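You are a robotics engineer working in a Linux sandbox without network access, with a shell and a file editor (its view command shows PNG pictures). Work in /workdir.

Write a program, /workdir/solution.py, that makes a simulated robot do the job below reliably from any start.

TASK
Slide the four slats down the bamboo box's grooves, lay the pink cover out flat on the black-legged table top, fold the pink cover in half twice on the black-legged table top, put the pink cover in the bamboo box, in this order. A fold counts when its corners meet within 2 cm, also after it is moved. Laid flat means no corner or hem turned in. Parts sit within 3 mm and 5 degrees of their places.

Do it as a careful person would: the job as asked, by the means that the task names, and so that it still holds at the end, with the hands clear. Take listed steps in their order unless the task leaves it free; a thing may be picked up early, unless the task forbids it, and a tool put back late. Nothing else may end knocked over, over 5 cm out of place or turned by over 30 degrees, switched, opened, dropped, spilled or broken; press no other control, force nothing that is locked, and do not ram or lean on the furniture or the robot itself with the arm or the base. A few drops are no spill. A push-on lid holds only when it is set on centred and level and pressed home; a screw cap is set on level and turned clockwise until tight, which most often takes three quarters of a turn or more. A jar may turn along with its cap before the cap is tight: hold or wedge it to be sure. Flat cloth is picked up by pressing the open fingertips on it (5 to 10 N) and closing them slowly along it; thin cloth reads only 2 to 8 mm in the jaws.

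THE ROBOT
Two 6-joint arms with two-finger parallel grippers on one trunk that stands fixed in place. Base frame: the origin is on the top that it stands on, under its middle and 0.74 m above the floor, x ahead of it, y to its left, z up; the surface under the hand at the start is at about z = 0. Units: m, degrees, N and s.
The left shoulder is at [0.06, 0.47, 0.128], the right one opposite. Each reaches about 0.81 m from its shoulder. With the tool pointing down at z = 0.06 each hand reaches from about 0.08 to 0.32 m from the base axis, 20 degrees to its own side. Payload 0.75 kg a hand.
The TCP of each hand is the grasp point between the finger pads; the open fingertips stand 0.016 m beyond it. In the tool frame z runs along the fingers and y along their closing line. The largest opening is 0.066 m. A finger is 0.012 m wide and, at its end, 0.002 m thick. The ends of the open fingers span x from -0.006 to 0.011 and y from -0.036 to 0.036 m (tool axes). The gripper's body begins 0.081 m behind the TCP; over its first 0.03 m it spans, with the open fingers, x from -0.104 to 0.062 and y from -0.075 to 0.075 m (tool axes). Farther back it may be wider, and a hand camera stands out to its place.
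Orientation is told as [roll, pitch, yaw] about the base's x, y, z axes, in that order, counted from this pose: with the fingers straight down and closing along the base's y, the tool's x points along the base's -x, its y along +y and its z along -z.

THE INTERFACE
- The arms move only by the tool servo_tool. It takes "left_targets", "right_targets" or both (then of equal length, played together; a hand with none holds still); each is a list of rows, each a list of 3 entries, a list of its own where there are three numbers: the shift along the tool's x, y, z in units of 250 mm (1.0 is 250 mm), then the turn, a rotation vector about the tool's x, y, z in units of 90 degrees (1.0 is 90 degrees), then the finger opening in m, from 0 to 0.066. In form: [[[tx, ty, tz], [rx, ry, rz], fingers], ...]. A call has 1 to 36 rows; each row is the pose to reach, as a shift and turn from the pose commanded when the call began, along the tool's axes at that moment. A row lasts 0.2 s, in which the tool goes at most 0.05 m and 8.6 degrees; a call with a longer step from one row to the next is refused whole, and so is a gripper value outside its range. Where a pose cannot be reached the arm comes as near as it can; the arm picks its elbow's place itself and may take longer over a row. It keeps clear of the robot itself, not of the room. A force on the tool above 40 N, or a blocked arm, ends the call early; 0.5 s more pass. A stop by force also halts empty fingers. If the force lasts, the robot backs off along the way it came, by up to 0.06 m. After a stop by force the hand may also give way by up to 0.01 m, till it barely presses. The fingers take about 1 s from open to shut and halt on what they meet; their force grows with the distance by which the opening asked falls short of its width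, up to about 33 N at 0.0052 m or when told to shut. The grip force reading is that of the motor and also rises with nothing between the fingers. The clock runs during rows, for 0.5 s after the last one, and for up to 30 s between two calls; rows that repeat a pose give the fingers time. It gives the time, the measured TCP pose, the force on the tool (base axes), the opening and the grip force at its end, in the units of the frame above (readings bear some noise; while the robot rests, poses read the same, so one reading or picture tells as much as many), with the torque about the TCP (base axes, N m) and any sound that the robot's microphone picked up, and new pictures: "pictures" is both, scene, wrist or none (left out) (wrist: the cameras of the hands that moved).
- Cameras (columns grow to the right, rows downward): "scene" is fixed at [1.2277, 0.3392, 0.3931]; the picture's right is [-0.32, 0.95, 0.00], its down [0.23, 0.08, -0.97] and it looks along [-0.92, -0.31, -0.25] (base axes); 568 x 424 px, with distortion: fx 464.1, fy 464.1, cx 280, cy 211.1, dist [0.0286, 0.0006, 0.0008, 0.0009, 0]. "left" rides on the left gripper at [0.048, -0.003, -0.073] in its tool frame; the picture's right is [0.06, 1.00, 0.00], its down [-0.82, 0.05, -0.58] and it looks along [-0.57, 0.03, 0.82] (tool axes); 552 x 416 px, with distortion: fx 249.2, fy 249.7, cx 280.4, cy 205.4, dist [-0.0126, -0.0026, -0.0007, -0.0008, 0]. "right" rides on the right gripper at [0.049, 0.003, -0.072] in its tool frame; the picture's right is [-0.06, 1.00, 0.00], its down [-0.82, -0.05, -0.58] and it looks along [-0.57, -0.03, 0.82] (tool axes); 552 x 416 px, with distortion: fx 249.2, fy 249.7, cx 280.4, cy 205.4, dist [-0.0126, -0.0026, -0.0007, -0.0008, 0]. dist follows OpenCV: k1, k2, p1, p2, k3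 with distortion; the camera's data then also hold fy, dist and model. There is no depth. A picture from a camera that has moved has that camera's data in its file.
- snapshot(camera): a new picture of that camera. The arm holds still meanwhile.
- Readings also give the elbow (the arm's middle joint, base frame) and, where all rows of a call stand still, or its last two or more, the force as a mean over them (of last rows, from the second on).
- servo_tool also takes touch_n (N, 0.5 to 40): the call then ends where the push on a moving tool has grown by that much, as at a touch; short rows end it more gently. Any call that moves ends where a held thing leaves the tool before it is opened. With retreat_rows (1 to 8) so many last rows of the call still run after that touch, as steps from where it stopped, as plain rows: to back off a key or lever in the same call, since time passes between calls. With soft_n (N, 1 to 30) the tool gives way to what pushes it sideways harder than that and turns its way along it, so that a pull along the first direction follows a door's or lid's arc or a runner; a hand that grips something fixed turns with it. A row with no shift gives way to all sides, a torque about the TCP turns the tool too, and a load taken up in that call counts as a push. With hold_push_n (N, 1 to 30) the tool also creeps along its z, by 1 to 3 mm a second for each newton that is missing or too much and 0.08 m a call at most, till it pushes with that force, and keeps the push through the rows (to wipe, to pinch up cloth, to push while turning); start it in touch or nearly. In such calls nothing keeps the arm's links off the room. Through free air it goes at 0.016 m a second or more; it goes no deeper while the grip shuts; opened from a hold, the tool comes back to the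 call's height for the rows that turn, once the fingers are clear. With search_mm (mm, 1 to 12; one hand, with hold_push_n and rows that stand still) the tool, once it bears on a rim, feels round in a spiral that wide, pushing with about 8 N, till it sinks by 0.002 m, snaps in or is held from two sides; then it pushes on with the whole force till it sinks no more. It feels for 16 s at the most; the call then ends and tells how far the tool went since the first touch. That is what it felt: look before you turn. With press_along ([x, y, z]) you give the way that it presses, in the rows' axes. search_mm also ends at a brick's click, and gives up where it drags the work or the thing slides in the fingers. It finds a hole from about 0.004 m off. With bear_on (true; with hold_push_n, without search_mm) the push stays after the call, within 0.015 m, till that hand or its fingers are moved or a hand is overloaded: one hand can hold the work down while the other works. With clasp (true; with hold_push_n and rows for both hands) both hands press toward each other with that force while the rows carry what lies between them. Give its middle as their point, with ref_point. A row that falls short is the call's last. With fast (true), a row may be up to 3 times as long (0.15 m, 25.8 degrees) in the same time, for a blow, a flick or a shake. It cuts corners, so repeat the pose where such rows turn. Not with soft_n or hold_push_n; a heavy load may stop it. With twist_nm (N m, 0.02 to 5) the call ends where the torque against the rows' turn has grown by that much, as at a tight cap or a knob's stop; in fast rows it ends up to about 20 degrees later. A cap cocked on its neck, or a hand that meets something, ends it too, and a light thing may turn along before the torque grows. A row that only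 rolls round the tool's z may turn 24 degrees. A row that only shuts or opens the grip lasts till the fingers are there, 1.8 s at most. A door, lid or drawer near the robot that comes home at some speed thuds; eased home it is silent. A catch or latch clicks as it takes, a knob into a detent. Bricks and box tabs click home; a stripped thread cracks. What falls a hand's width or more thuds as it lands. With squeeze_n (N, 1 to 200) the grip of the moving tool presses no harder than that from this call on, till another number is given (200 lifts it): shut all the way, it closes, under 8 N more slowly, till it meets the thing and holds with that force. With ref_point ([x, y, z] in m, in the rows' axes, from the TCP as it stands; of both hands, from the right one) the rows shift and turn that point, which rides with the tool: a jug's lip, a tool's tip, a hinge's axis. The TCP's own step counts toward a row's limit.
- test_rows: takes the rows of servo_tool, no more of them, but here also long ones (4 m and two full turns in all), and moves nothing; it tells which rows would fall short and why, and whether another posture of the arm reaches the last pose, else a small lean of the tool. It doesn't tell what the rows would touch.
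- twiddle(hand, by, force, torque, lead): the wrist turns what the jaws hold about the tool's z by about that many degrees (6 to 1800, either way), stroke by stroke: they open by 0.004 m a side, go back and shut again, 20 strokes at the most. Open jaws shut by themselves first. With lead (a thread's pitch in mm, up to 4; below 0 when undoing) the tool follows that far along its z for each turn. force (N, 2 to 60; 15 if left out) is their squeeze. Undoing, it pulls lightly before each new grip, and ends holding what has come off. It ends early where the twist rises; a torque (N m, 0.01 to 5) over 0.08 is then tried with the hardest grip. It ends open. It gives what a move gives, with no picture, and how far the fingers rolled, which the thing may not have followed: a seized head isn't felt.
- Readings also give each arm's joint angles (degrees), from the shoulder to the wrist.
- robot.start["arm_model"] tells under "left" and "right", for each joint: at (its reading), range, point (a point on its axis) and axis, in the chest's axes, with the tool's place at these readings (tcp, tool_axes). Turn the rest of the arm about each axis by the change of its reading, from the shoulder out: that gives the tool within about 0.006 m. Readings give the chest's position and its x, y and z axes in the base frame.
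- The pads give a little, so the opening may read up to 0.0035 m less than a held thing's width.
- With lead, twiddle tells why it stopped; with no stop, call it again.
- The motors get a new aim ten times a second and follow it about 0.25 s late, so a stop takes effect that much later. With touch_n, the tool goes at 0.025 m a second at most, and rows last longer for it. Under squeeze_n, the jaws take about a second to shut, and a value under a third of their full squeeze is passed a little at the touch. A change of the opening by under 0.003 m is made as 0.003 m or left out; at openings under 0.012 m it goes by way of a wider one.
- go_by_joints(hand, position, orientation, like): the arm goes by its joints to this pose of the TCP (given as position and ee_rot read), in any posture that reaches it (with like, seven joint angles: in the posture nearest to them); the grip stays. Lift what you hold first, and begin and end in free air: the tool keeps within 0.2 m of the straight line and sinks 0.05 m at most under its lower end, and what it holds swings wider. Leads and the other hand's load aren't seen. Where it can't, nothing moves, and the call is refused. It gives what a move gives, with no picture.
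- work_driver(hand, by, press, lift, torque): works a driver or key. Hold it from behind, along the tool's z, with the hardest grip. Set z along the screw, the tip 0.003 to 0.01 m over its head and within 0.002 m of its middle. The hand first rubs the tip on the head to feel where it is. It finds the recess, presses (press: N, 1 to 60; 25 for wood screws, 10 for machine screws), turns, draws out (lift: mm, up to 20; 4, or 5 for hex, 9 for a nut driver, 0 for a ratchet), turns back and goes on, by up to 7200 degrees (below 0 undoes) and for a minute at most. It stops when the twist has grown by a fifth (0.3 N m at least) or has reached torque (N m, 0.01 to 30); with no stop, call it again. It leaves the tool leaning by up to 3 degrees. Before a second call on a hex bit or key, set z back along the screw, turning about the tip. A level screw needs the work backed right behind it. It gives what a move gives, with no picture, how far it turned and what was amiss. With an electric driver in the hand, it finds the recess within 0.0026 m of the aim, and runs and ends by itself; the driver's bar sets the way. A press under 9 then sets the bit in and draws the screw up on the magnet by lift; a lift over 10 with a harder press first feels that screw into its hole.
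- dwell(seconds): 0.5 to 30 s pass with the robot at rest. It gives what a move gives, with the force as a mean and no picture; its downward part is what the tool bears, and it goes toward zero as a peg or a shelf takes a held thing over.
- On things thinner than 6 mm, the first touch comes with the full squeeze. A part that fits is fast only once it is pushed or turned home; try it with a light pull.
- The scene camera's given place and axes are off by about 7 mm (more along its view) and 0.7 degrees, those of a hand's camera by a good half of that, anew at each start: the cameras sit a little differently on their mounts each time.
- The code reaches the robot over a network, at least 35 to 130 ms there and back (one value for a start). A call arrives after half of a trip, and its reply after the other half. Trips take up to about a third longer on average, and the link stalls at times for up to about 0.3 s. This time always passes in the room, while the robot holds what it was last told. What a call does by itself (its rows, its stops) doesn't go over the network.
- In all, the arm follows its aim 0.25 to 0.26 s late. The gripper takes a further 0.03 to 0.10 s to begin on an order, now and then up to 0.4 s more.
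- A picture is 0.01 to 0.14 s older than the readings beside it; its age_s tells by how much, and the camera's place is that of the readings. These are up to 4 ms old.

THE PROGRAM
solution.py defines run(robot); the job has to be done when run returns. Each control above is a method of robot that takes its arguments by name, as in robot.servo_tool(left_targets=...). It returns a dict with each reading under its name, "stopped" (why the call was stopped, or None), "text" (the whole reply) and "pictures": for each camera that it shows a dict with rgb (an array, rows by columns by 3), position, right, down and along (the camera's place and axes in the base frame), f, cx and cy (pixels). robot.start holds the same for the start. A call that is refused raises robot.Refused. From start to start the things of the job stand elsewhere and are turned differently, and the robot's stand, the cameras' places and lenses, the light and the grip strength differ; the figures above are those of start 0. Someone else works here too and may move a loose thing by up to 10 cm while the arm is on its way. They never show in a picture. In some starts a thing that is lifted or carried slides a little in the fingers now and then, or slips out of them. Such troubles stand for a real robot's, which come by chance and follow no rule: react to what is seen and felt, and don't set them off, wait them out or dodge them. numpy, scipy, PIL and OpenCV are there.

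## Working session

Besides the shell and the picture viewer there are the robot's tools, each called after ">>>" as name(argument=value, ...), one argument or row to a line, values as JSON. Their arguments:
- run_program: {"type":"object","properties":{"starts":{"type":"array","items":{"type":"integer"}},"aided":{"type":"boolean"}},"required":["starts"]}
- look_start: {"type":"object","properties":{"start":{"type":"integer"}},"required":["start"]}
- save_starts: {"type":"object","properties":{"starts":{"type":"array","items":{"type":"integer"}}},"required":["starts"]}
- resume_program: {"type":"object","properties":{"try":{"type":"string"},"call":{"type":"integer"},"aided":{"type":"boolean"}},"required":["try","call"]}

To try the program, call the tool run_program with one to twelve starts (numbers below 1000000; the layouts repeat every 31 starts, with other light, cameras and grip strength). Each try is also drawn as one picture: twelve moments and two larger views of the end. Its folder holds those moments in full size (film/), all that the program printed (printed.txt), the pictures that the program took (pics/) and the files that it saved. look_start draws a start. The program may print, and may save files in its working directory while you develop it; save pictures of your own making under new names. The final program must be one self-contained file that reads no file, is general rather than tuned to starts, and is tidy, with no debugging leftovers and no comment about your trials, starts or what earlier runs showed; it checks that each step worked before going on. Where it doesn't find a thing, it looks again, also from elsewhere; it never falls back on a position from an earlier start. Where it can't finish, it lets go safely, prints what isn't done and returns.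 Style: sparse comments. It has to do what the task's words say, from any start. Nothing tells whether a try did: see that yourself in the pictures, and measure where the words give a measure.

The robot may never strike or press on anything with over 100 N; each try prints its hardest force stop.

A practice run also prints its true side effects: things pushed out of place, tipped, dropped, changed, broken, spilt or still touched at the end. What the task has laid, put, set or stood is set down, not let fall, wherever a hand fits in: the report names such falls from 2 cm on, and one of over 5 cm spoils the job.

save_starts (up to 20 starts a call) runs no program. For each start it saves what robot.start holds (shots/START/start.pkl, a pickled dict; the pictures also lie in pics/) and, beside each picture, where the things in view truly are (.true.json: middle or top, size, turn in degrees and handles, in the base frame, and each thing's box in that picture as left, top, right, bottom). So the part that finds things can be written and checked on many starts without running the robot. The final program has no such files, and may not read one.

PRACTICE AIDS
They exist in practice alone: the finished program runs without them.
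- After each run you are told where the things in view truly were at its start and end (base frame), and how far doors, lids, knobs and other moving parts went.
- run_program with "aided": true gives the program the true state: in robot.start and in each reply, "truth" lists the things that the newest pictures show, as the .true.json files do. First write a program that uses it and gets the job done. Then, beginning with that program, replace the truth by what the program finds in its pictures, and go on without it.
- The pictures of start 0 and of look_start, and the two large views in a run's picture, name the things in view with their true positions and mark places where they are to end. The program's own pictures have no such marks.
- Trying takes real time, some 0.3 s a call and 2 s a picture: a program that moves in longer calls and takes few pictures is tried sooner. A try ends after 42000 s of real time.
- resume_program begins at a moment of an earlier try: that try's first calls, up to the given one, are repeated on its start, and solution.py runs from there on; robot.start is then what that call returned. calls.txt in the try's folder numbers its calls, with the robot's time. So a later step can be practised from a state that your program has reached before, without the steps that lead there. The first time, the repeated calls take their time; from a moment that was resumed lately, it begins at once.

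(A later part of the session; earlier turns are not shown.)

```bash
cd /workdir && cat src/10_geom.py src/20_robot.py
```

```text
"""Builds the bamboo box from its four slats, then spreads, folds and stows the pink cover."""
import itertools
import math

import cv2
import numpy as np

OPEN = 0.066
TIP = 0.016
DOWN = np.diag([-1.0, 1.0, -1.0])
UP = np.array([0.0, 0.0, 1.0])


class Failed(Exception):
    pass


# ---------------------------------------------------------------- geometry

def rot(v):
    return cv2.Rodrigues(np.asarray(v, float))[0]


def rotvec(R):
    w = np.array([R[2, 1] - R[1, 2], R[0, 2] - R[2, 0], R[1, 0] - R[0, 1]]) / 2
    sin, cos = np.linalg.norm(w), (np.trace(R) - 1) / 2
    if sin > 1e-6:
        return w * math.atan2(sin, cos) / sin
    return w if cos > 0 else cv2.Rodrigues(np.ascontiguousarray(R))[0].ravel()


def pose(p=(0, 0, 0), R=None):
    T = np.eye(4)
    T[:3, 3] = p
    if R is not None:
        T[:3, :3] = R
    return T


def shift(x=0.0, y=0.0, z=0.0):
    return pose((x, y, z))


def turn(roll=0.0, pitch=0.0, yaw=0.0):
    r, p, y = np.radians([roll, pitch, yaw])
    return pose(R=rot([0, 0, y]) @ rot([0, p, 0]) @ rot([r, 0, 0]))


def tool(p, yaw=0.0, pitch=0.0, roll=0.0):
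    return pose(p, turn(roll, pitch, yaw)[:3, :3] @ DOWN)


def inv(T):
    return pose(-T[:3, :3].T @ T[:3, 3], T[:3, :3].T)


def nudge(v):
    return pose(v[:3], rot(v[3:]))


def gap(A, B):
    """The shift and turn from pose A to pose B, in A's axes."""
    D = inv(A) @ B
    return np.r_[D[:3, 3], rotvec(D[:3, :3])]


def carry(T, points):
    return np.asarray(points, float) @ T[:3, :3].T + T[:3, 3]


def skew(v):
    return np.array([[0, -v[2], v[1]], [v[2], 0, -v[0]], [-v[1], v[0], 0]])


def adjoint(T):
    R = T[:3, :3]
    return np.block([[R, skew(T[:3, 3]) @ R], [np.zeros((3, 3)), R]])


def spread(mm, degrees):
    return np.diag(np.r_[np.ones(3) * mm / 1000, np.radians(np.ones(3) * degrees)] ** 2)


def unit(v):
    return np.asarray(v, float) / (np.linalg.norm(v) + 1e-12)


def heading(v):
    return math.degrees(math.atan2(v[1], v[0]))


def wrap(degrees, period=360.0):
    return (degrees + period / 2) % period - period / 2


def on_table(T):
    return shift(T[0, 3], T[1, 3]) @ turn(yaw=heading(T[:3, 0]))


# ---------------------------------------------------------------- arms

class Arm:
    """Kinematics of one arm, with its calibration and an estimate of the pose last commanded."""
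    UPPER, FORE, HAND = np.array([0.06, 0.0, 0.3]), 0.3, 0.2
    LOW = np.radians([-172, -100, 20, -170, 8, -171])
    HIGH = np.radians([172, 68, 168, 170, 122, 171])
    PLAY = np.radians([0.13, 0.55, 0.36, 0.2, 0.2, 0.25])
    SAG = np.radians([0, 2.2, 0, 0, 0, 0])

    def __init__(self, name, start):
        self.name = name
        self.shoulder = np.add(start['arm_model'][name]['point'][1], start['chest position'])
        self.side = math.copysign(1, self.shoulder[1])
        self.offsets, self.drift, self.mount = np.zeros(6), np.zeros(3), np.zeros(6)
        self.lean = np.zeros(6)
        self.update(start)
        self.opening = min(OPEN, self.width + 0.001)
        self.aim = self.command(self.q, self.lean)
        self.goal = self.pose
        self.lens = inv(self.read) @ camera_pose(start['pictures'][name])

    def update(self, reply):
        self.read = pose(reply[self.name + '_position'], turn(*reply[self.name + '_ee_rot'])[:3, :3] @ DOWN)
        self.q = self.solve(self.read)
        self.width = reply[self.name + '_gripper_width']
        self.force = np.array(reply[self.name + '_wrist_force'])

    def chain(self, q):
        R1 = rot([0, 0, q[0]])
        R2 = R1 @ rot([0, q[1], 0])
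        R3 = R1 @ rot([0, q[1] + q[2], 0])
        R4 = R3 @ rot([0, 0, q[3]])
        R5 = R4 @ rot([0, q[4], 0])
        elbow = self.shoulder + R2 @ self.UPPER
        wrist = elbow + self.FORE * R3[:, 2]
        T = pose(wrist + self.HAND * R5[:, 2], R5 @ rot([0, 0, q[5]]))
        axes = np.array([UP, R1[:, 1], R1[:, 1], R3[:, 2], R4[:, 1], R5[:, 2]])
        points = np.array([self.shoulder, self.shoulder, elbow, wrist, wrist, wrist])
        return T, np.vstack([np.cross(axes, T[:3, 3] - points).T, axes.T])

    def solve(self, T):
        w = T[:3, 3] - self.HAND * T[:3, 2] - self.shoulder
        a, b, d = np.linalg.norm(self.UPPER), self.FORE, np.linalg.norm(w)
        swing, line = math.atan2(w[1], w[0]), math.atan2(math.hypot(w[0], w[1]), w[2])
        upper = line - math.acos(np.clip((a * a + d * d - b * b) / (2 * a * d), -1, 1))
        fore = line + math.acos(np.clip((b * b + d * d - a * a) / (2 * b * d), -1, 1))
        lift = upper - math.atan2(self.UPPER[0], self.UPPER[2])
        W = (rot([0, 0, swing]) @ rot([0, fore, 0])).T @ T[:3, :3]
        return np.array([swing, lift, fore - lift, math.atan2(W[1, 2], W[0, 2]),
                         math.acos(np.clip(W[2, 2], -1, 1)), math.atan2(W[2, 1], -W[2, 0])])

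    def true_pose(self, q):
        return pose(self.drift) @ self.chain(q + self.offsets)[0]

    def joints_for(self, T):
        return self.solve(pose(-self.drift) @ T) - self.offsets

    @property
    def pose(self):
        return self.true_pose(self.q)

    def margin(self, T):
        """Degrees that the nearest joint has left at this pose."""
        q = self.joints_for(T)
        return math.degrees(min((q - self.LOW).min(), (self.HIGH - q).min()))

    def command(self, q, lean):
        """The pose to command so that the soft, sticky joints come to rest at q."""
        return self.chain(q + self.SAG * self.chain(q)[1][2] + self.PLAY * lean)[0]

    def between(self, A, B):
        """Poses from A to B as a function of 0..1, rolling the way that the last joint allows."""
        axis = np.cross(A[:3, 2], B[:3, 2])
        swing = unit(axis) * math.atan2(np.linalg.norm(axis), A[:3, 2] @ B[:3, 2])
        rest = (rot(swing) @ A[:3, :3]).T @ B[:3, :3]
        roll = math.atan2(rest[1, 0], rest[0, 0])

        def at(s, roll):
            return pose(A[:3, 3] + s * (B[:3, 3] - A[:3, 3]), rot(s * swing) @ A[:3, :3] @ rot([0, 0, s * roll]))

        last = [self.joints_for(at(s, roll))[5] for s in np.linspace(0, 1, 9)]
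        if np.abs(np.diff(last)).max() > math.pi:
            roll -= 2 * math.pi * round((np.unwrap(last)[-1] - last[-1]) / (2 * math.pi))
        return (lambda s: at(s, roll)), math.degrees(math.hypot(np.linalg.norm(swing), roll))


class Rig:
    """Moves both arms along paths given as true poses, and takes pictures."""

    def __init__(self, robot):
        self.robot = robot
        self.left, self.right = Arm('left', robot.start), Arm('right', robot.start)
        self.arms = [self.left, self.right]
        self.stopped = None

    def move(self, paths, grip=None, step=0.035, spin=7.0, hold=0, trust=0.6, **options):
        """paths: arm -> pose or list of poses. trust: how far the readings correct the aim (0 in contact)."""
        paths = {a: (p if isinstance(p, list) else [p]) for a, p in paths.items()}
        tracks = {a: [] for a in paths}
        for i in range(max(map(len, paths.values()))):
            legs, count = {}, 1
            for a, path in paths.items():
                A, B = (tracks[a][-1] if i else a.goal), path[min(i, len(path) - 1)]
                legs[a], angle = a.between(A, B)
                count = max(count, math.ceil(np.linalg.norm(B[:3, 3] - A[:3, 3]) / step), math.ceil(angle / spin))
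            for a in paths:
                tracks[a] += [legs[a](k / count) for k in range(1, count + 1)]
        plans = {}
        for a, track in tracks.items():
            q, lean, plans[a] = a.q, a.lean, []
            openings = grip.get(a) if isinstance(grip, dict) else grip
            openings = np.atleast_1d(a.opening if openings is None else openings)
            for k in range(max(len(track) + hold, len(openings))):
                T = track[min(k, len(track) - 1)]
                new = a.joints_for(T)
                lean = np.clip(lean + (new - q) / np.radians(0.06), -1, 1)
                q = new
                plans[a].append((a.command(q, lean), openings[min(k, len(openings) - 1)], lean, T))
        return self.play(plans, trust, options)

    def play(self, plans, trust, options):
        rows = {a: [] for a in plans}
        for k in range(max(map(len, plans.values()))):
            now = {a: plan[min(k, len(plan) - 1)] for a, plan in plans.items()}
            before = {a: rows[a][-1][0] if k else a.aim for a in plans}
            steps = {a: gap(before[a], now[a][0]) for a in plans}
            count = max(math.ceil(max(np.linalg.norm(v[:3]) / 0.049, np.linalg.norm(v[3:]) / 0.147, 1))
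                        for v in steps.values())
            for a in plans:
                rows[a] += [(before[a] @ nudge(steps[a] * j / count), *now[a][1:]) for j in range(1, count + 1)]
        total = len(next(iter(rows.values())))
        size = 1
        first = 0
        while first < total:
            size = min(36, total - first)
            for a in plans:
                turned = np.cumsum([np.linalg.norm(gap(p[0], r[0])[3:]) for p, r in
                                    zip([(a.aim,)] + rows[a][first:], rows[a][first:first + size])])
                size = min(size, int((turned < 2.8).sum()))
            targets = {}
            for a in plans:
                moves = [(gap(a.aim, r[0]), r[1]) for r in rows[a][first:first + size]]
                targets[a.name + '_targets'] = [[(v[:3] / 0.25).tolist(), (v[3:] / (math.pi / 2)).tolist(),
                                                 float(np.clip(g, 0, OPEN))] for v, g in moves]
            reply = self.robot.servo_tool(**targets, **options)
            first += size
            self.stopped = reply['stopped'] or ('out of reach' if 'out of reach' in reply['text'] else None)
            for a in self.arms:
                a.update(reply)
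            for a in plans:
                a.aim, a.opening, a.lean, a.goal = rows[a][first - 1]
                if self.stopped or 'hold_push_n' in options:
                    a.lean, a.goal = np.zeros(6), a.pose
                    a.aim = a.command(a.q, a.lean)
                elif first == total:
                    a.aim = a.aim @ nudge(trust * gap(a.aim, a.command(a.q, a.lean)))
            log('  move', reply['time'], size, self.stopped, *[(a.name[0], r1(a.pose[:3, 3] * 1e3), r1((a.pose - a.goal)[:3, 3] * 1e3), r1(np.degrees(gap(a.goal, a.pose)[3:])), a.width, r1(a.force)) for a in plans])  #D
            if self.stopped:
                log('  STOP', [l for l in reply['text'].split('\n') if not l.startswith(('left_', 'right_', 'time', 'chest')) and 'allow a turn' not in l])  #D
                return False
        return True

    def settle(self, goals, within=0.001, lever=0.1, tries=6):
        """Corrects in free air till each hand is this close to its goal."""
        for _ in range(tries):
            errors = {a: gap(T, a.pose) for a, T in goals.items()}
            far = {a: goals[a] for a, e in errors.items()
                   if max(np.linalg.norm(e[:3]), lever * np.linalg.norm(e[3:])) > within}
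            if not far:
                return True
            for a in far:
                a.aim = a.command(a.q, a.lean)
            if not self.move(far, hold=1, trust=1.0):
                return False
        return False

    def grip(self, openings, **options):
        plans = {a: [(a.aim, g, a.lean, a.goal) for g in np.atleast_1d(gs)] for a, gs in openings.items()}
        return self.play(plans, 0.0, options)

    def look(self, arm):
        picture = self.robot.snapshot(camera=arm.name)['pictures'][arm.name]
        view = View(picture)
        view.arm, view.q = arm, arm.solve(view.T @ inv(arm.lens))
        view.place()
        return view
```

```bash
cd /workdir && cat src/30_vision.py && cat dev/hook.py dev/build.sh dev/util.py dev/t1.py
```

```text
# ---------------------------------------------------------------- pictures

def camera_pose(picture):
    u, _, vt = np.linalg.svd(np.column_stack([picture['right'], picture['down'], picture['along']]))
    return pose(picture['position'], u @ vt)


def sample(image, uv, border=cv2.BORDER_REPLICATE):
    uv = np.asarray(uv, np.float32)
    return cv2.remap(image, uv[..., 0], uv[..., 1], cv2.INTER_LINEAR, borderMode=border)


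def disc(radius):
    return cv2.getStructuringElement(cv2.MORPH_ELLIPSE, (2 * radius + 1, 2 * radius + 1))


class View:
    def __init__(self, picture):
        self.rgb = np.asarray(picture['rgb'])[..., :3]
        self.T = camera_pose(picture)
        self.K = np.array([[picture['f'], 0, picture['cx']], [0, picture.get('fy', picture['f']), picture['cy']], [0, 0, 1]])
        self.dist = np.array(picture.get('dist', np.zeros(5)), float)
        self.image = cv2.GaussianBlur(self.rgb.astype(np.float32), (0, 0), 0.7)
        self.height, self.width = self.rgb.shape[:2]
        smooth = cv2.GaussianBlur(self.image, (0, 0), 1.0)
        dark = (smooth[..., 0] - smooth[..., 2] < 6 + 0.22 * smooth[..., 0]) & (smooth.max(2) < 95)
        self.dark = cv2.morphologyEx(dark.astype(np.uint8), cv2.MORPH_OPEN, disc(3))
        self.hidden = cv2.dilate(self.dark, disc(4)).astype(np.float32)

    def place(self):
        self.hand = self.arm.true_pose(self.q)
        self.T = self.hand @ self.arm.lens @ nudge(self.arm.mount)

    def pixels(self, points):
        C = (np.asarray(points, float) - self.T[:3, 3]) @ self.T[:3, :3]
        z = np.maximum(C[..., 2], 1e-3)
        x, y = np.clip(C[..., 0] / z, -2, 2), np.clip(C[..., 1] / z, -2, 2)
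        k1, k2, p1, p2, k3 = self.dist
        r2 = x * x + y * y
        g = 1 + r2 * (k1 + r2 * (k2 + r2 * k3))
        return np.stack([self.K[0, 0] * (x * g + 2 * p1 * x * y + p2 * (r2 + 2 * x * x)) + self.K[0, 2],
                         self.K[1, 1] * (y * g + 2 * p2 * x * y + p1 * (r2 + 2 * y * y)) + self.K[1, 2]], -1)

    def rays(self, uv):
        xy = cv2.undistortPoints(np.asarray(uv, float).reshape(-1, 1, 2), self.K, self.dist)[:, 0]
        return np.c_[xy, np.ones(len(xy))] @ self.T[:3, :3].T

    def ground(self, uv, z=0.0):
        d = self.rays(uv)
        return self.T[:3, 3] + d * ((z - self.T[2, 3]) / np.minimum(d[:, 2], -1e-3))[:, None]

    def inside(self, uv, border=3):
        return ((uv > border) & (uv < [self.width - 1 - border, self.height - 1 - border])).all(-1)

    def doubt(self, T, mm, degrees):
        """An uncertainty of the hand's pose, expressed as one of a thing at pose T."""
        A = adjoint(inv(T) @ self.hand)
        return A @ spread(mm, degrees) @ A.T


# ---------------------------------------------------------------- rigid things, fitted by their edges

SLAT = np.array([0.237, 0.006, 0.052])
BOX_HALF, POST_IN, POST_TOP, FLOOR, GROOVE_AT, MOUTH = 0.137, 0.113, 0.062, 0.008, 0.125, 0.0045
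RACK_HALF, RACK_SLOTS = (0.135, 0.1), (-0.075, -0.025, 0.025, 0.075)


class Shape:
    """Points on a thing's edges, and the blocks that may hide them."""

    def __init__(self):
        self.P, self.D, self.tags, self.blocks = np.zeros((0, 3)), np.zeros((0, 3)), np.zeros(0, int), []

    def edge(self, a, b, tag=-1):
        a, b = np.array(a, float), np.array(b, float)
        length = np.linalg.norm(b - a)
        n = max(1, int(length / (0.003 if length > 0.03 else 0.0015)) - 1)
        self.P = np.vstack([self.P, a + np.outer(np.arange(1, n + 1) / (n + 1), b - a)])
        self.D = np.vstack([self.D, np.tile(unit(b - a), (n, 1))])
        self.tags = np.r_[self.tags, [tag] * n]

    def ring(self, corners, z, tag=-1):
        for a, b in zip(corners, corners[1:] + corners[:1]):
            self.edge((*a, z), (*b, z), tag)

    def block(self, centre, size, tag=-1, foot=False):
        (x0, y0, z0), (x1, y1, z1) = np.subtract(centre, np.divide(size, 2)), np.add(centre, np.divide(size, 2))
        corners = [(x0, y0), (x1, y0), (x1, y1), (x0, y1)]
        self.ring(corners, z1, tag)
        if foot:
            self.ring(corners, z0)
        for c in corners:
            self.edge((*c, z0), (*c, z1))
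        self.blocks.append([(x0, y0, z0), (x1, y1, z1)])

    def visible(self, eye):
        blocks = np.array(self.blocks)
        d = eye - self.P
        d = np.where(np.abs(d) < 1e-9, 1e-9, d)[:, None]
        a, b = (blocks[:, 0] + 1e-4 - self.P[:, None]) / d, (blocks[:, 1] - 1e-4 - self.P[:, None]) / d
        enter, leave = np.minimum(a, b).max(2), np.maximum(a, b).min(2)
        return ~((enter < leave) & (leave > 0) & (enter < 1)).any(1)


def wall_pose(side):
    """Where the slat of this side (0 to 3) sits in the box."""
    return turn(yaw=90 * side) @ shift(0, GROOVE_AT, FLOOR + SLAT[2] / 2)


def slot_pose(slot):
    return shift(0, RACK_SLOTS[slot], FLOOR + SLAT[2] / 2)


def box_shape(walls=()):
    shape = Shape()
    shape.block((0, 0, FLOOR / 2), (2 * BOX_HALF, 2 * BOX_HALF, FLOOR), foot=True)
    o, i, near, far = BOX_HALF, POST_IN, GROOVE_AT - MOUTH, GROOVE_AT + MOUTH
    for sx, sy in itertools.product((-1, 1), repeat=2):
        def mirrored(corners):
            return [(sx * a, sy * b) for a, b in corners]
        shape.ring(mirrored([(o, o), (i, o), (i, far), (near, far), (near, near), (far, near), (far, i), (o, i)]), POST_TOP)
        shape.ring(mirrored([(i, i), (near, i), (near, near), (i, near)]), POST_TOP)
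        for c in mirrored([(o, o), (i, o), (o, i), (i, i), (i, near + 0.001), (i, far - 0.001), (near + 0.001, i), (far - 0.001, i)]):
            shape.edge((*c, FLOOR), (*c, POST_TOP - 0.003))
        xy = np.sort(mirrored([(i, i), (o, o)]), axis=0)
        shape.blocks.append([(*xy[0], FLOOR), (*xy[1], POST_TOP)])
    for side in walls:
        T = wall_pose(side)
        shape.block(T[:3, 3], np.abs(T[:3, :3]) @ SLAT, tag=side)
    return shape


def rack_shape(slots):
    shape = Shape()
    shape.block((0, 0, FLOOR / 2), (2 * RACK_HALF[0], 2 * RACK_HALF[1], FLOOR), foot=True)
    shape.blocks.append([(-0.047, -0.095, FLOOR), (0.047, 0.095, 0.024)])
    for slot in slots:
        shape.block(slot_pose(slot)[:3, 3], SLAT, tag=slot)
    return shape


def slat_shape():
    shape = Shape()
    shape.block((0, 0, 0), SLAT, tag=0, foot=True)
    return shape


class Fit:
    """Pulls a shape's edges onto those of a picture, from pose T with the given uncertainty."""

    def __init__(self, view, shape, T, doubt, radii=(8, 6, 4, 3, 2, 2)):
        self.view, self.shape, self.T = view, shape, T
        self.score, self.count, self.tags, self.hits = 0.0, 0, np.zeros(0, int), np.zeros(0, bool)
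        prior = np.linalg.inv(doubt)
        for radius in radii:
            index, normal, found, strength = self.match(radius)
            if (strength > 0).sum() < 12:
                self.score = 0.0
                return
            P = shape.P[index]
            for _ in range(3):
                uv = view.pixels(carry(self.T, P))
                miss = ((found - uv) * normal).sum(1)
                J = np.column_stack([((view.pixels(carry(self.T @ nudge(1e-4 * e), P)) - uv) * normal).sum(1) / 1e-4
                                     for e in np.eye(6)])
                weight = strength / (1 + (miss / (0.25 * radius)) ** 2) / (0.8 * radius) ** 2
                self.info, self.pull = J.T @ (J * weight[:, None]), J.T @ (weight * miss)
                step = np.linalg.solve(self.info + prior, self.pull + prior @ gap(self.T, T))
                self.pull -= self.info @ step
                self.T = self.T @ nudge(step)
            self.tags, self.hits = shape.tags[index], (np.abs(miss - J @ step) < 0.9) & (strength > 0)
            self.count, self.score = len(index), self.hits.sum() / max(len(index), 40)

    def match(self, radius):
        view, shape = self.view, self.shape
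        uv = view.pixels(carry(self.T, shape.P))
        ok = shape.visible(carry(inv(self.T), view.T[:3, 3])) & view.inside(uv) & (sample(view.hidden, uv[None])[0] < 0.01)
        index, uv = np.flatnonzero(ok), uv[ok]
        if not len(index):
            return index, uv, uv, np.zeros(0)
        along = view.pixels(carry(self.T, shape.P[index] + 1e-3 * shape.D[index])) - uv
        along /= np.linalg.norm(along, axis=1, keepdims=True) + 1e-9
        normal = along[:, ::-1] * [-1, 1]
        s = np.arange(-radius - 1.5, radius + 1.6, 0.5)
        line = uv[:, None] + normal[:, None] * s[:, None]
        profile = sum(sample(view.image, line + k * along[:, None]) for k in (-1.5, 0, 1.5)) / 3
        g = np.linalg.norm(profile[:, 4:] - profile[:, :-4], axis=2) / (profile[:, 2:-2].mean(2) + 30)
        g *= sample(view.hidden, line[:, 2:-2]) < 0.01
        before, here, after, s = g[:, :-2], g[:, 1:-1], g[:, 2:], s[3:-3]
        peak = (here > before) & (here >= after) & (before > 0) & (after > 0) & (here > 0.06)
        merit = np.minimum(here, 0.3) * peak * np.exp(-0.5 * (s / (0.7 * radius)) ** 2)
        best = np.arange(len(index)), merit.argmax(1)
        a, b, c = before[best], here[best], after[best]
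        offset = s[best[1]] + np.clip(0.25 * (a - c) / np.minimum(a - 2 * b + c, -1e-9), -0.25, 0.25)
        return index, normal, uv + normal * offset[:, None], np.minimum(b / 0.15, 1) * peak[best]

    def share(self, tag):
        """How much of one part's top edges was found where it belongs."""
        mine = self.tags == tag
        return self.hits[mine].sum() / max(mine.sum(), 30)


def search(view, shape, period, mm, degrees):
    """Looks for a shape anywhere on the table in this picture."""
    smooth = np.log(cv2.GaussianBlur(view.image, (0, 0), 1.0) + 20)
    gx, gy = (cv2.Sobel(smooth, cv2.CV_32F, *d) / 8 for d in ((1, 0), (0, 1)))
    bins = 8
    maps = []
    for angle in np.arange(bins) * math.pi / bins:
        across = np.linalg.norm(gy * math.cos(angle) - gx * math.sin(angle), axis=2)
        along = np.linalg.norm(gx * math.cos(angle) + gy * math.sin(angle), axis=2)
        edge = np.clip((across - 1.5 * along - 0.025) / 0.05, 0, 1) * (1 - view.hidden)
        maps.append(cv2.GaussianBlur(cv2.dilate(edge.astype(np.float32), disc(3)), (0, 0), 3))
    maps = np.array(maps)
    top = np.flatnonzero((np.abs(shape.D[:, 2]) < 0.5) & (shape.P[:, 2] > 0.001))[::5]
    middle = view.ground([[view.width / 2, view.height / 3]])[0]
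    offsets = np.arange(-0.3, 0.301, 0.01)
    grid = np.array([(middle[0] + a, middle[1] + b, 0) for a in offsets for b in offsets])
    options = []
    for yaw in np.arange(-period / 2, period / 2, 5.0):
        P = grid[:, None] + carry(turn(yaw=yaw), shape.P[top])
        uv = view.pixels(P)
        d = view.pixels(P + carry(turn(yaw=yaw), 0.003 * shape.D[top])) - uv
        k = np.round(np.arctan2(d[..., 1], d[..., 0]) / math.pi * bins).astype(int) % bins
        ok = view.inside(uv)
        u, v = (np.where(ok, uv[..., i], 0).astype(int) for i in (0, 1))
        merit = (maps[k, v, u] * ok).mean(1)
        options += [(merit[i], *grid[i, :2], yaw) for i in np.argsort(-merit)[:6]]
    tried, fits = [], []
    for _, x, y, yaw in sorted(options, reverse=True):
        if len(tried) < 10 and all(math.hypot(x - a, y - b) > 0.015 or abs(wrap(yaw - c, period)) > 7 for a, b, c in tried):
            tried.append((x, y, yaw))
            T = shift(x, y) @ turn(yaw=yaw)
            fits.append(Fit(view, shape, T, view.doubt(T, mm, degrees) + spread((20, 20, 0), (0, 0, 8)), (16, 12, 8, 6, 4, 3, 2, 2)))
    return max(fits, key=lambda f: f.score * min(1, f.count / (0.5 * len(shape.P))))


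def calibrate(arms, fits, places):
    """Solves for joint offsets, camera mounts and the things' places from fits given as (thing, fit)."""
    names = list(places)
    sigma = np.r_[np.tile(np.r_[np.radians([2, 0.8, 0.8, 3.5, 2, 2]), [0.006] * 3, [0.004] * 3, np.radians([0.3] * 3)], 2),
                  np.ones(3 * len(names))]
    seen = [inv(fit.view.T) @ fit.T for _, fit in fits]
    for _ in range(6):
        H = np.diag(sigma ** -2.0)
        b = -H @ np.r_[np.concatenate([np.r_[a.offsets, a.drift, a.mount] for a in arms]), np.zeros(3 * len(names))]
        for (name, fit), relative in zip(fits, seen):
            view, arm = fit.view, fit.view.arm
            view.place()
            fit.T = view.T @ relative
            to_thing = adjoint(inv(fit.T) @ pose(view.hand[:3, 3]))
            J = np.zeros((6, len(sigma)))
            k, n = 15 * arms.index(arm), 30 + 3 * names.index(name)
            J[:, k:k + 6] = -to_thing @ arm.chain(view.q + arm.offsets)[1]
            J[:, k + 6:k + 9] = -to_thing[:, :3]
            J[:, k + 9:k + 15] = -adjoint(inv(relative))
            J[[0, 1, 5], [n, n + 1, n + 2]] = 1
            soften = np.linalg.inv(np.eye(6) + fit.info @ view.doubt(fit.T, 0.3, 0.06))
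            info, miss = soften @ fit.info, gap(fit.T, places[name])
            fit.chi = miss @ info @ miss
            weight = 1 / (1 + fit.chi / 20)
            H += weight * J.T @ info @ J
            b += weight * J.T @ (soften @ fit.pull - info @ miss)
        step = np.linalg.solve(H, b)
        for arm, x in zip(arms, step[:30].reshape(2, 15)):
            arm.offsets, arm.drift, arm.mount = arm.offsets + x[:6], arm.drift + x[6:9], arm.mount + x[9:]
        for name, x in zip(names, step[30:].reshape(-1, 3)):
            places[name] = places[name] @ nudge([x[0], x[1], 0, 0, 0, x[2]])


import pickle as _pk, time as _tm
_LOG = []; _DBG = []
def r1(v): return [round(float(x), 1) for x in np.ravel(v)]
def log(*a):
    _DBG.append(' '.join(str(x) for x in a))
def show(name, im):
    cv2.imwrite(f'd_{len(_LOG):03d}_{name}.png', im)
def draw(fit, k=1):
    v = fit.view
    im = cv2.resize(v.rgb[..., ::-1], None, fx=k, fy=k, interpolation=cv2.INTER_CUBIC)
    ok = fit.shape.visible(carry(inv(fit.T), v.T[:3, 3]))
    for u in v.pixels(carry(fit.T, fit.shape.P[ok])): cv2.circle(im, tuple(int(round(x)) for x in (u + .5) * k - .5), 0 if k < 3 else 1, (255, 255, 0), -1)
    return im
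def truth(name):
    for kind, kw, rep in _LOG[::-1]:
        t = [x for x in rep.get('truth', []) if x['name'] == name and 'top' not in x]
        if t or rep.get('pictures'): return t
    return []
class _Rec:
    def __init__(s, robot):
        s.r = robot; s.start = robot.start; s.Refused = robot.Refused; _LOG.append(('start', {}, dict(robot.start)))
    def __getattr__(s, n):
        def f(**kw):
            rep = getattr(s.r, n)(**kw); _LOG.append((n, kw, dict(rep)))
            if n == 'snapshot': log('  snap', len(_LOG) - 1, kw['camera'])
            return rep
        return f
_run = run
def run(robot):
    t0 = _tm.time()
    try: _run(_Rec(robot))
    except Exception:
        import traceback; log(traceback.format_exc()); print(traceback.format_exc()[-600:])
    finally:
        log('real time', round(_tm.time() - t0), 'cpu', round(_tm.process_time()))
        open('dbg.txt', 'w').write('\n'.join(_DBG) + '\n')
        for n, kw, rep in _LOG:
            if rep.get('pictures'): rep['pictures'] = {c: dict(p, rgb=cv2.imencode('.png', np.asarray(p['rgb']))[1]) for c, p in rep['pictures'].items()}
        _pk.dump(_LOG, open('log.pkl', 'wb'))
#!/bin/bash
# build.sh [final | extra.py]
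cd /workdir
if [ "$1" = final ]; then cat src/*.py | grep -v '#D$' > solution.py
else cat src/*.py $1 dev/hook.py > solution.py; fi
python3 -m py_compile solution.py; cat src/*.py dev/hook.py > dev/lib.py
import sys; sys.path.insert(0,'/workdir/dev')
from lib import *
import lib, pickle, json, glob, time
from mont import mont
np.set_printoptions(precision=4, suppress=True, linewidth=170)
def load(d):
    L=pickle.load(open(f'/workdir/runs/{d}/log.pkl','rb'))
    for e in L:
        for p in (e[-1].get('pictures') or {}).values():
            if p['rgb'].ndim<3: p['rgb']=cv2.imdecode(p['rgb'],1)
    return L
def mkview(arm,pic):
    v=View(pic); v.arm=arm; v.q=arm.solve(v.T@inv(arm.lens)); v.place(); return v
from util import *
for s in (1,2,3,9):
    L=load(f'006_start{s}'); st=pickle.load(open(f'/workdir/shots/{s}/start.pkl','rb'))
    arms=[Arm('left',st),Arm('right',st)]; shapes={'rack':rack_shape(range(4)),'box':box_shape()}; places={}; fits=[]
    for a,n,per in zip(arms,('rack','box'),(180,90)):
        t=time.time(); f=search(mkview(a,L[0][1]['pictures'][a.name]),shapes[n],per,8,5); places[n]=on_table(f.T); fits.append((n,f))
        print(s,n,round(f.score,2),f.count,len(shapes[n].P),f.T[:3,3],round(heading(f.T[:3,0]),1),round(time.time()-t,1))
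    calibrate(arms,fits,places)
    for i in (1,15,20,18,19,16,17,14,12,3,9,21):
        for a,n in zip(arms,('rack','box')):
            v=mkview(a,L[i][1]['pictures'][a.name]); k=len(fits)<12
            f=Fit(v,shapes[n],places[n],v.doubt(places[n],*((5,2) if k else (1.5,.4))),(16,12,8,6,4,3,2,2) if k else (6,4,3,2,2))
            e=gap(v.hand,places[n]@inv(f.T)@v.hand)
            if s==1: print(i,n,round(f.score,2),f.count,r1(e[:3]*1e3),np.round(np.degrees(e[3:]),2))
            if f.score>.55: fits.append((n,f))
        calibrate(arms,fits,places)
    print([round(f.chi) for n,f in fits])
    for a in arms: print(a.name,r1(np.degrees(a.offsets)),r1(a.drift*1e3),r1(a.mount[:3]*1e3),np.round(np.degrees(a.mount[3:]),2))
    for n in places: print(n,places[n][:2,3],round(heading(places[n][:3,0]),2))
```

View /workdir/start0/pics/000_scene.png

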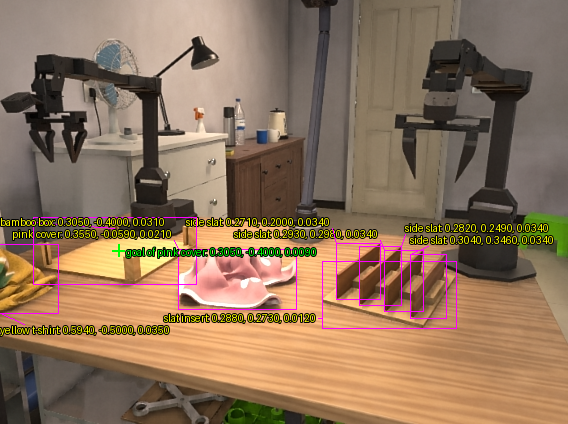

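```bash
cd /workdir && ls start0/pics && python3 dev/mont.py /tmp/m.png 2 1 start0/pics/000_left.png start0/pics/000_right.png; cat dev/mont.py; cat shots/0/pics/000_scene.true.json | head -c 3500
```

```text
000_left.json
000_left.png
000_right.json
000_right.png
000_scene.json
000_scene.png
import sys,cv2,numpy as np
def mont(files,out,cols=3,scale=1.0,labels=None):
    ims=[]
    for i,f in enumerate(files):
        im=cv2.imread(f) if isinstance(f,str) else f.copy()
        im=cv2.resize(im,None,fx=scale,fy=scale,interpolation=cv2.INTER_AREA if scale<1 else cv2.INTER_CUBIC)
        l=labels[i] if labels else (f[-28:] if isinstance(f,str) else str(i))
        cv2.putText(im,l,(4,14),0,0.45,(0,0,0),3);cv2.putText(im,l,(4,14),0,0.45,(0,255,255),1)
        ims.append(im)
    h=max(i.shape[0] for i in ims);w=max(i.shape[1] for i in ims)
    rows=(len(ims)+cols-1)//cols
    M=np.zeros((rows*h,cols*w,3),np.uint8)
    for k,im in enumerate(ims):
        M[k//cols*h:k//cols*h+im.shape[0],k%cols*w:k%cols*w+im.shape[1]]=im
    cv2.imwrite(out,M)
if __name__=='__main__':
    mont(sys.argv[4:],sys.argv[1],int(sys.argv[2]),float(sys.argv[3]))
{"time_s": 0.0, "things": [{"name": "side slat", "centre": [0.304, 0.346, 0.034], "size": [0.237, 0.006, 0.052], "yaw": -12.0, "tilt": 0, "foot_top_z": [0.008, 0.06], "box": [410, 254, 446, 318]}, {"name": "side slat", "centre": [0.293, 0.298, 0.034], "size": [0.237, 0.006, 0.052], "yaw": -12.0, "tilt": 0, "foot_top_z": [0.008, 0.06], "box": [384, 250, 423, 311]}, {"name": "side slat", "centre": [0.282, 0.249, 0.034], "size": [0.237, 0.006, 0.052], "yaw": -12.0, "tilt": 0, "foot_top_z": [0.008, 0.06], "box": [359, 246, 401, 305]}, {"name": "side slat", "centre": [0.271, 0.2, 0.034], "size": [0.237, 0.006, 0.052], "yaw": -12.0, "tilt": 0, "foot_top_z":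 [0.008, 0.06], "box": [336, 243, 380, 299]}, {"name": "pink cover", "centre": [0.355, -0.059, 0.021], "corners": [[0.449, 0.079, 0.01], [0.281, 0.054, 0.04], [0.308, -0.164, 0.013], [0.492, -0.112, 0.022]], "top_z": 0.07, "own_corners": [[0.281, 0.054, 0.04], [0.318, -0.106, 0.003], [0.369, -0.193, 0.003], [0.449, 0.079, 0.01]], "lies_open": 0.32, "box": [178, 249, 296, 309]}, {"name": "bamboo box", "top": [0.305, -0.4, 0.009], "size": [0.236, 0.236], "yaw": 0.0}, {"name": "bamboo box", "centre": [0.305, -0.4, 0.031], "size": [0.274, 0.274, 0.062], "yaw": -90.0, "tilt": 0, "foot_top_z": [0.0, 0.062], "box": [33, 217, 196, 284]}, {"name": "slat insert", "centre": [0.288, 0.273, 0.012], "size": [0.2, 0.27, 0.024], "yaw": -102.0, "tilt": 0, "foot_top_z": [0.0, 0.024], "box": [322, 261, 456, 328]}, {"name": "yellow t-shirt", "centre": [0.594, -0.5, 0.035], "corners": [[0.633, -0.415, 0.01], [0.486, -0.432, 0.004], [0.566, -0.6, 0.006], [0.696, -0.563, 0.007]], "top_z": 0.128, "own_corners": [[0.513, -0.495, 0.002], [0.589, -0.477, 0.001], [0.61, -0.598, 0.001], [0.533, -0.427, 0.003]], "lies_open": 0.17, "neck": [0.686, -0.552, 0.002], "box": [-10, 244, 58, 313]}]}
```

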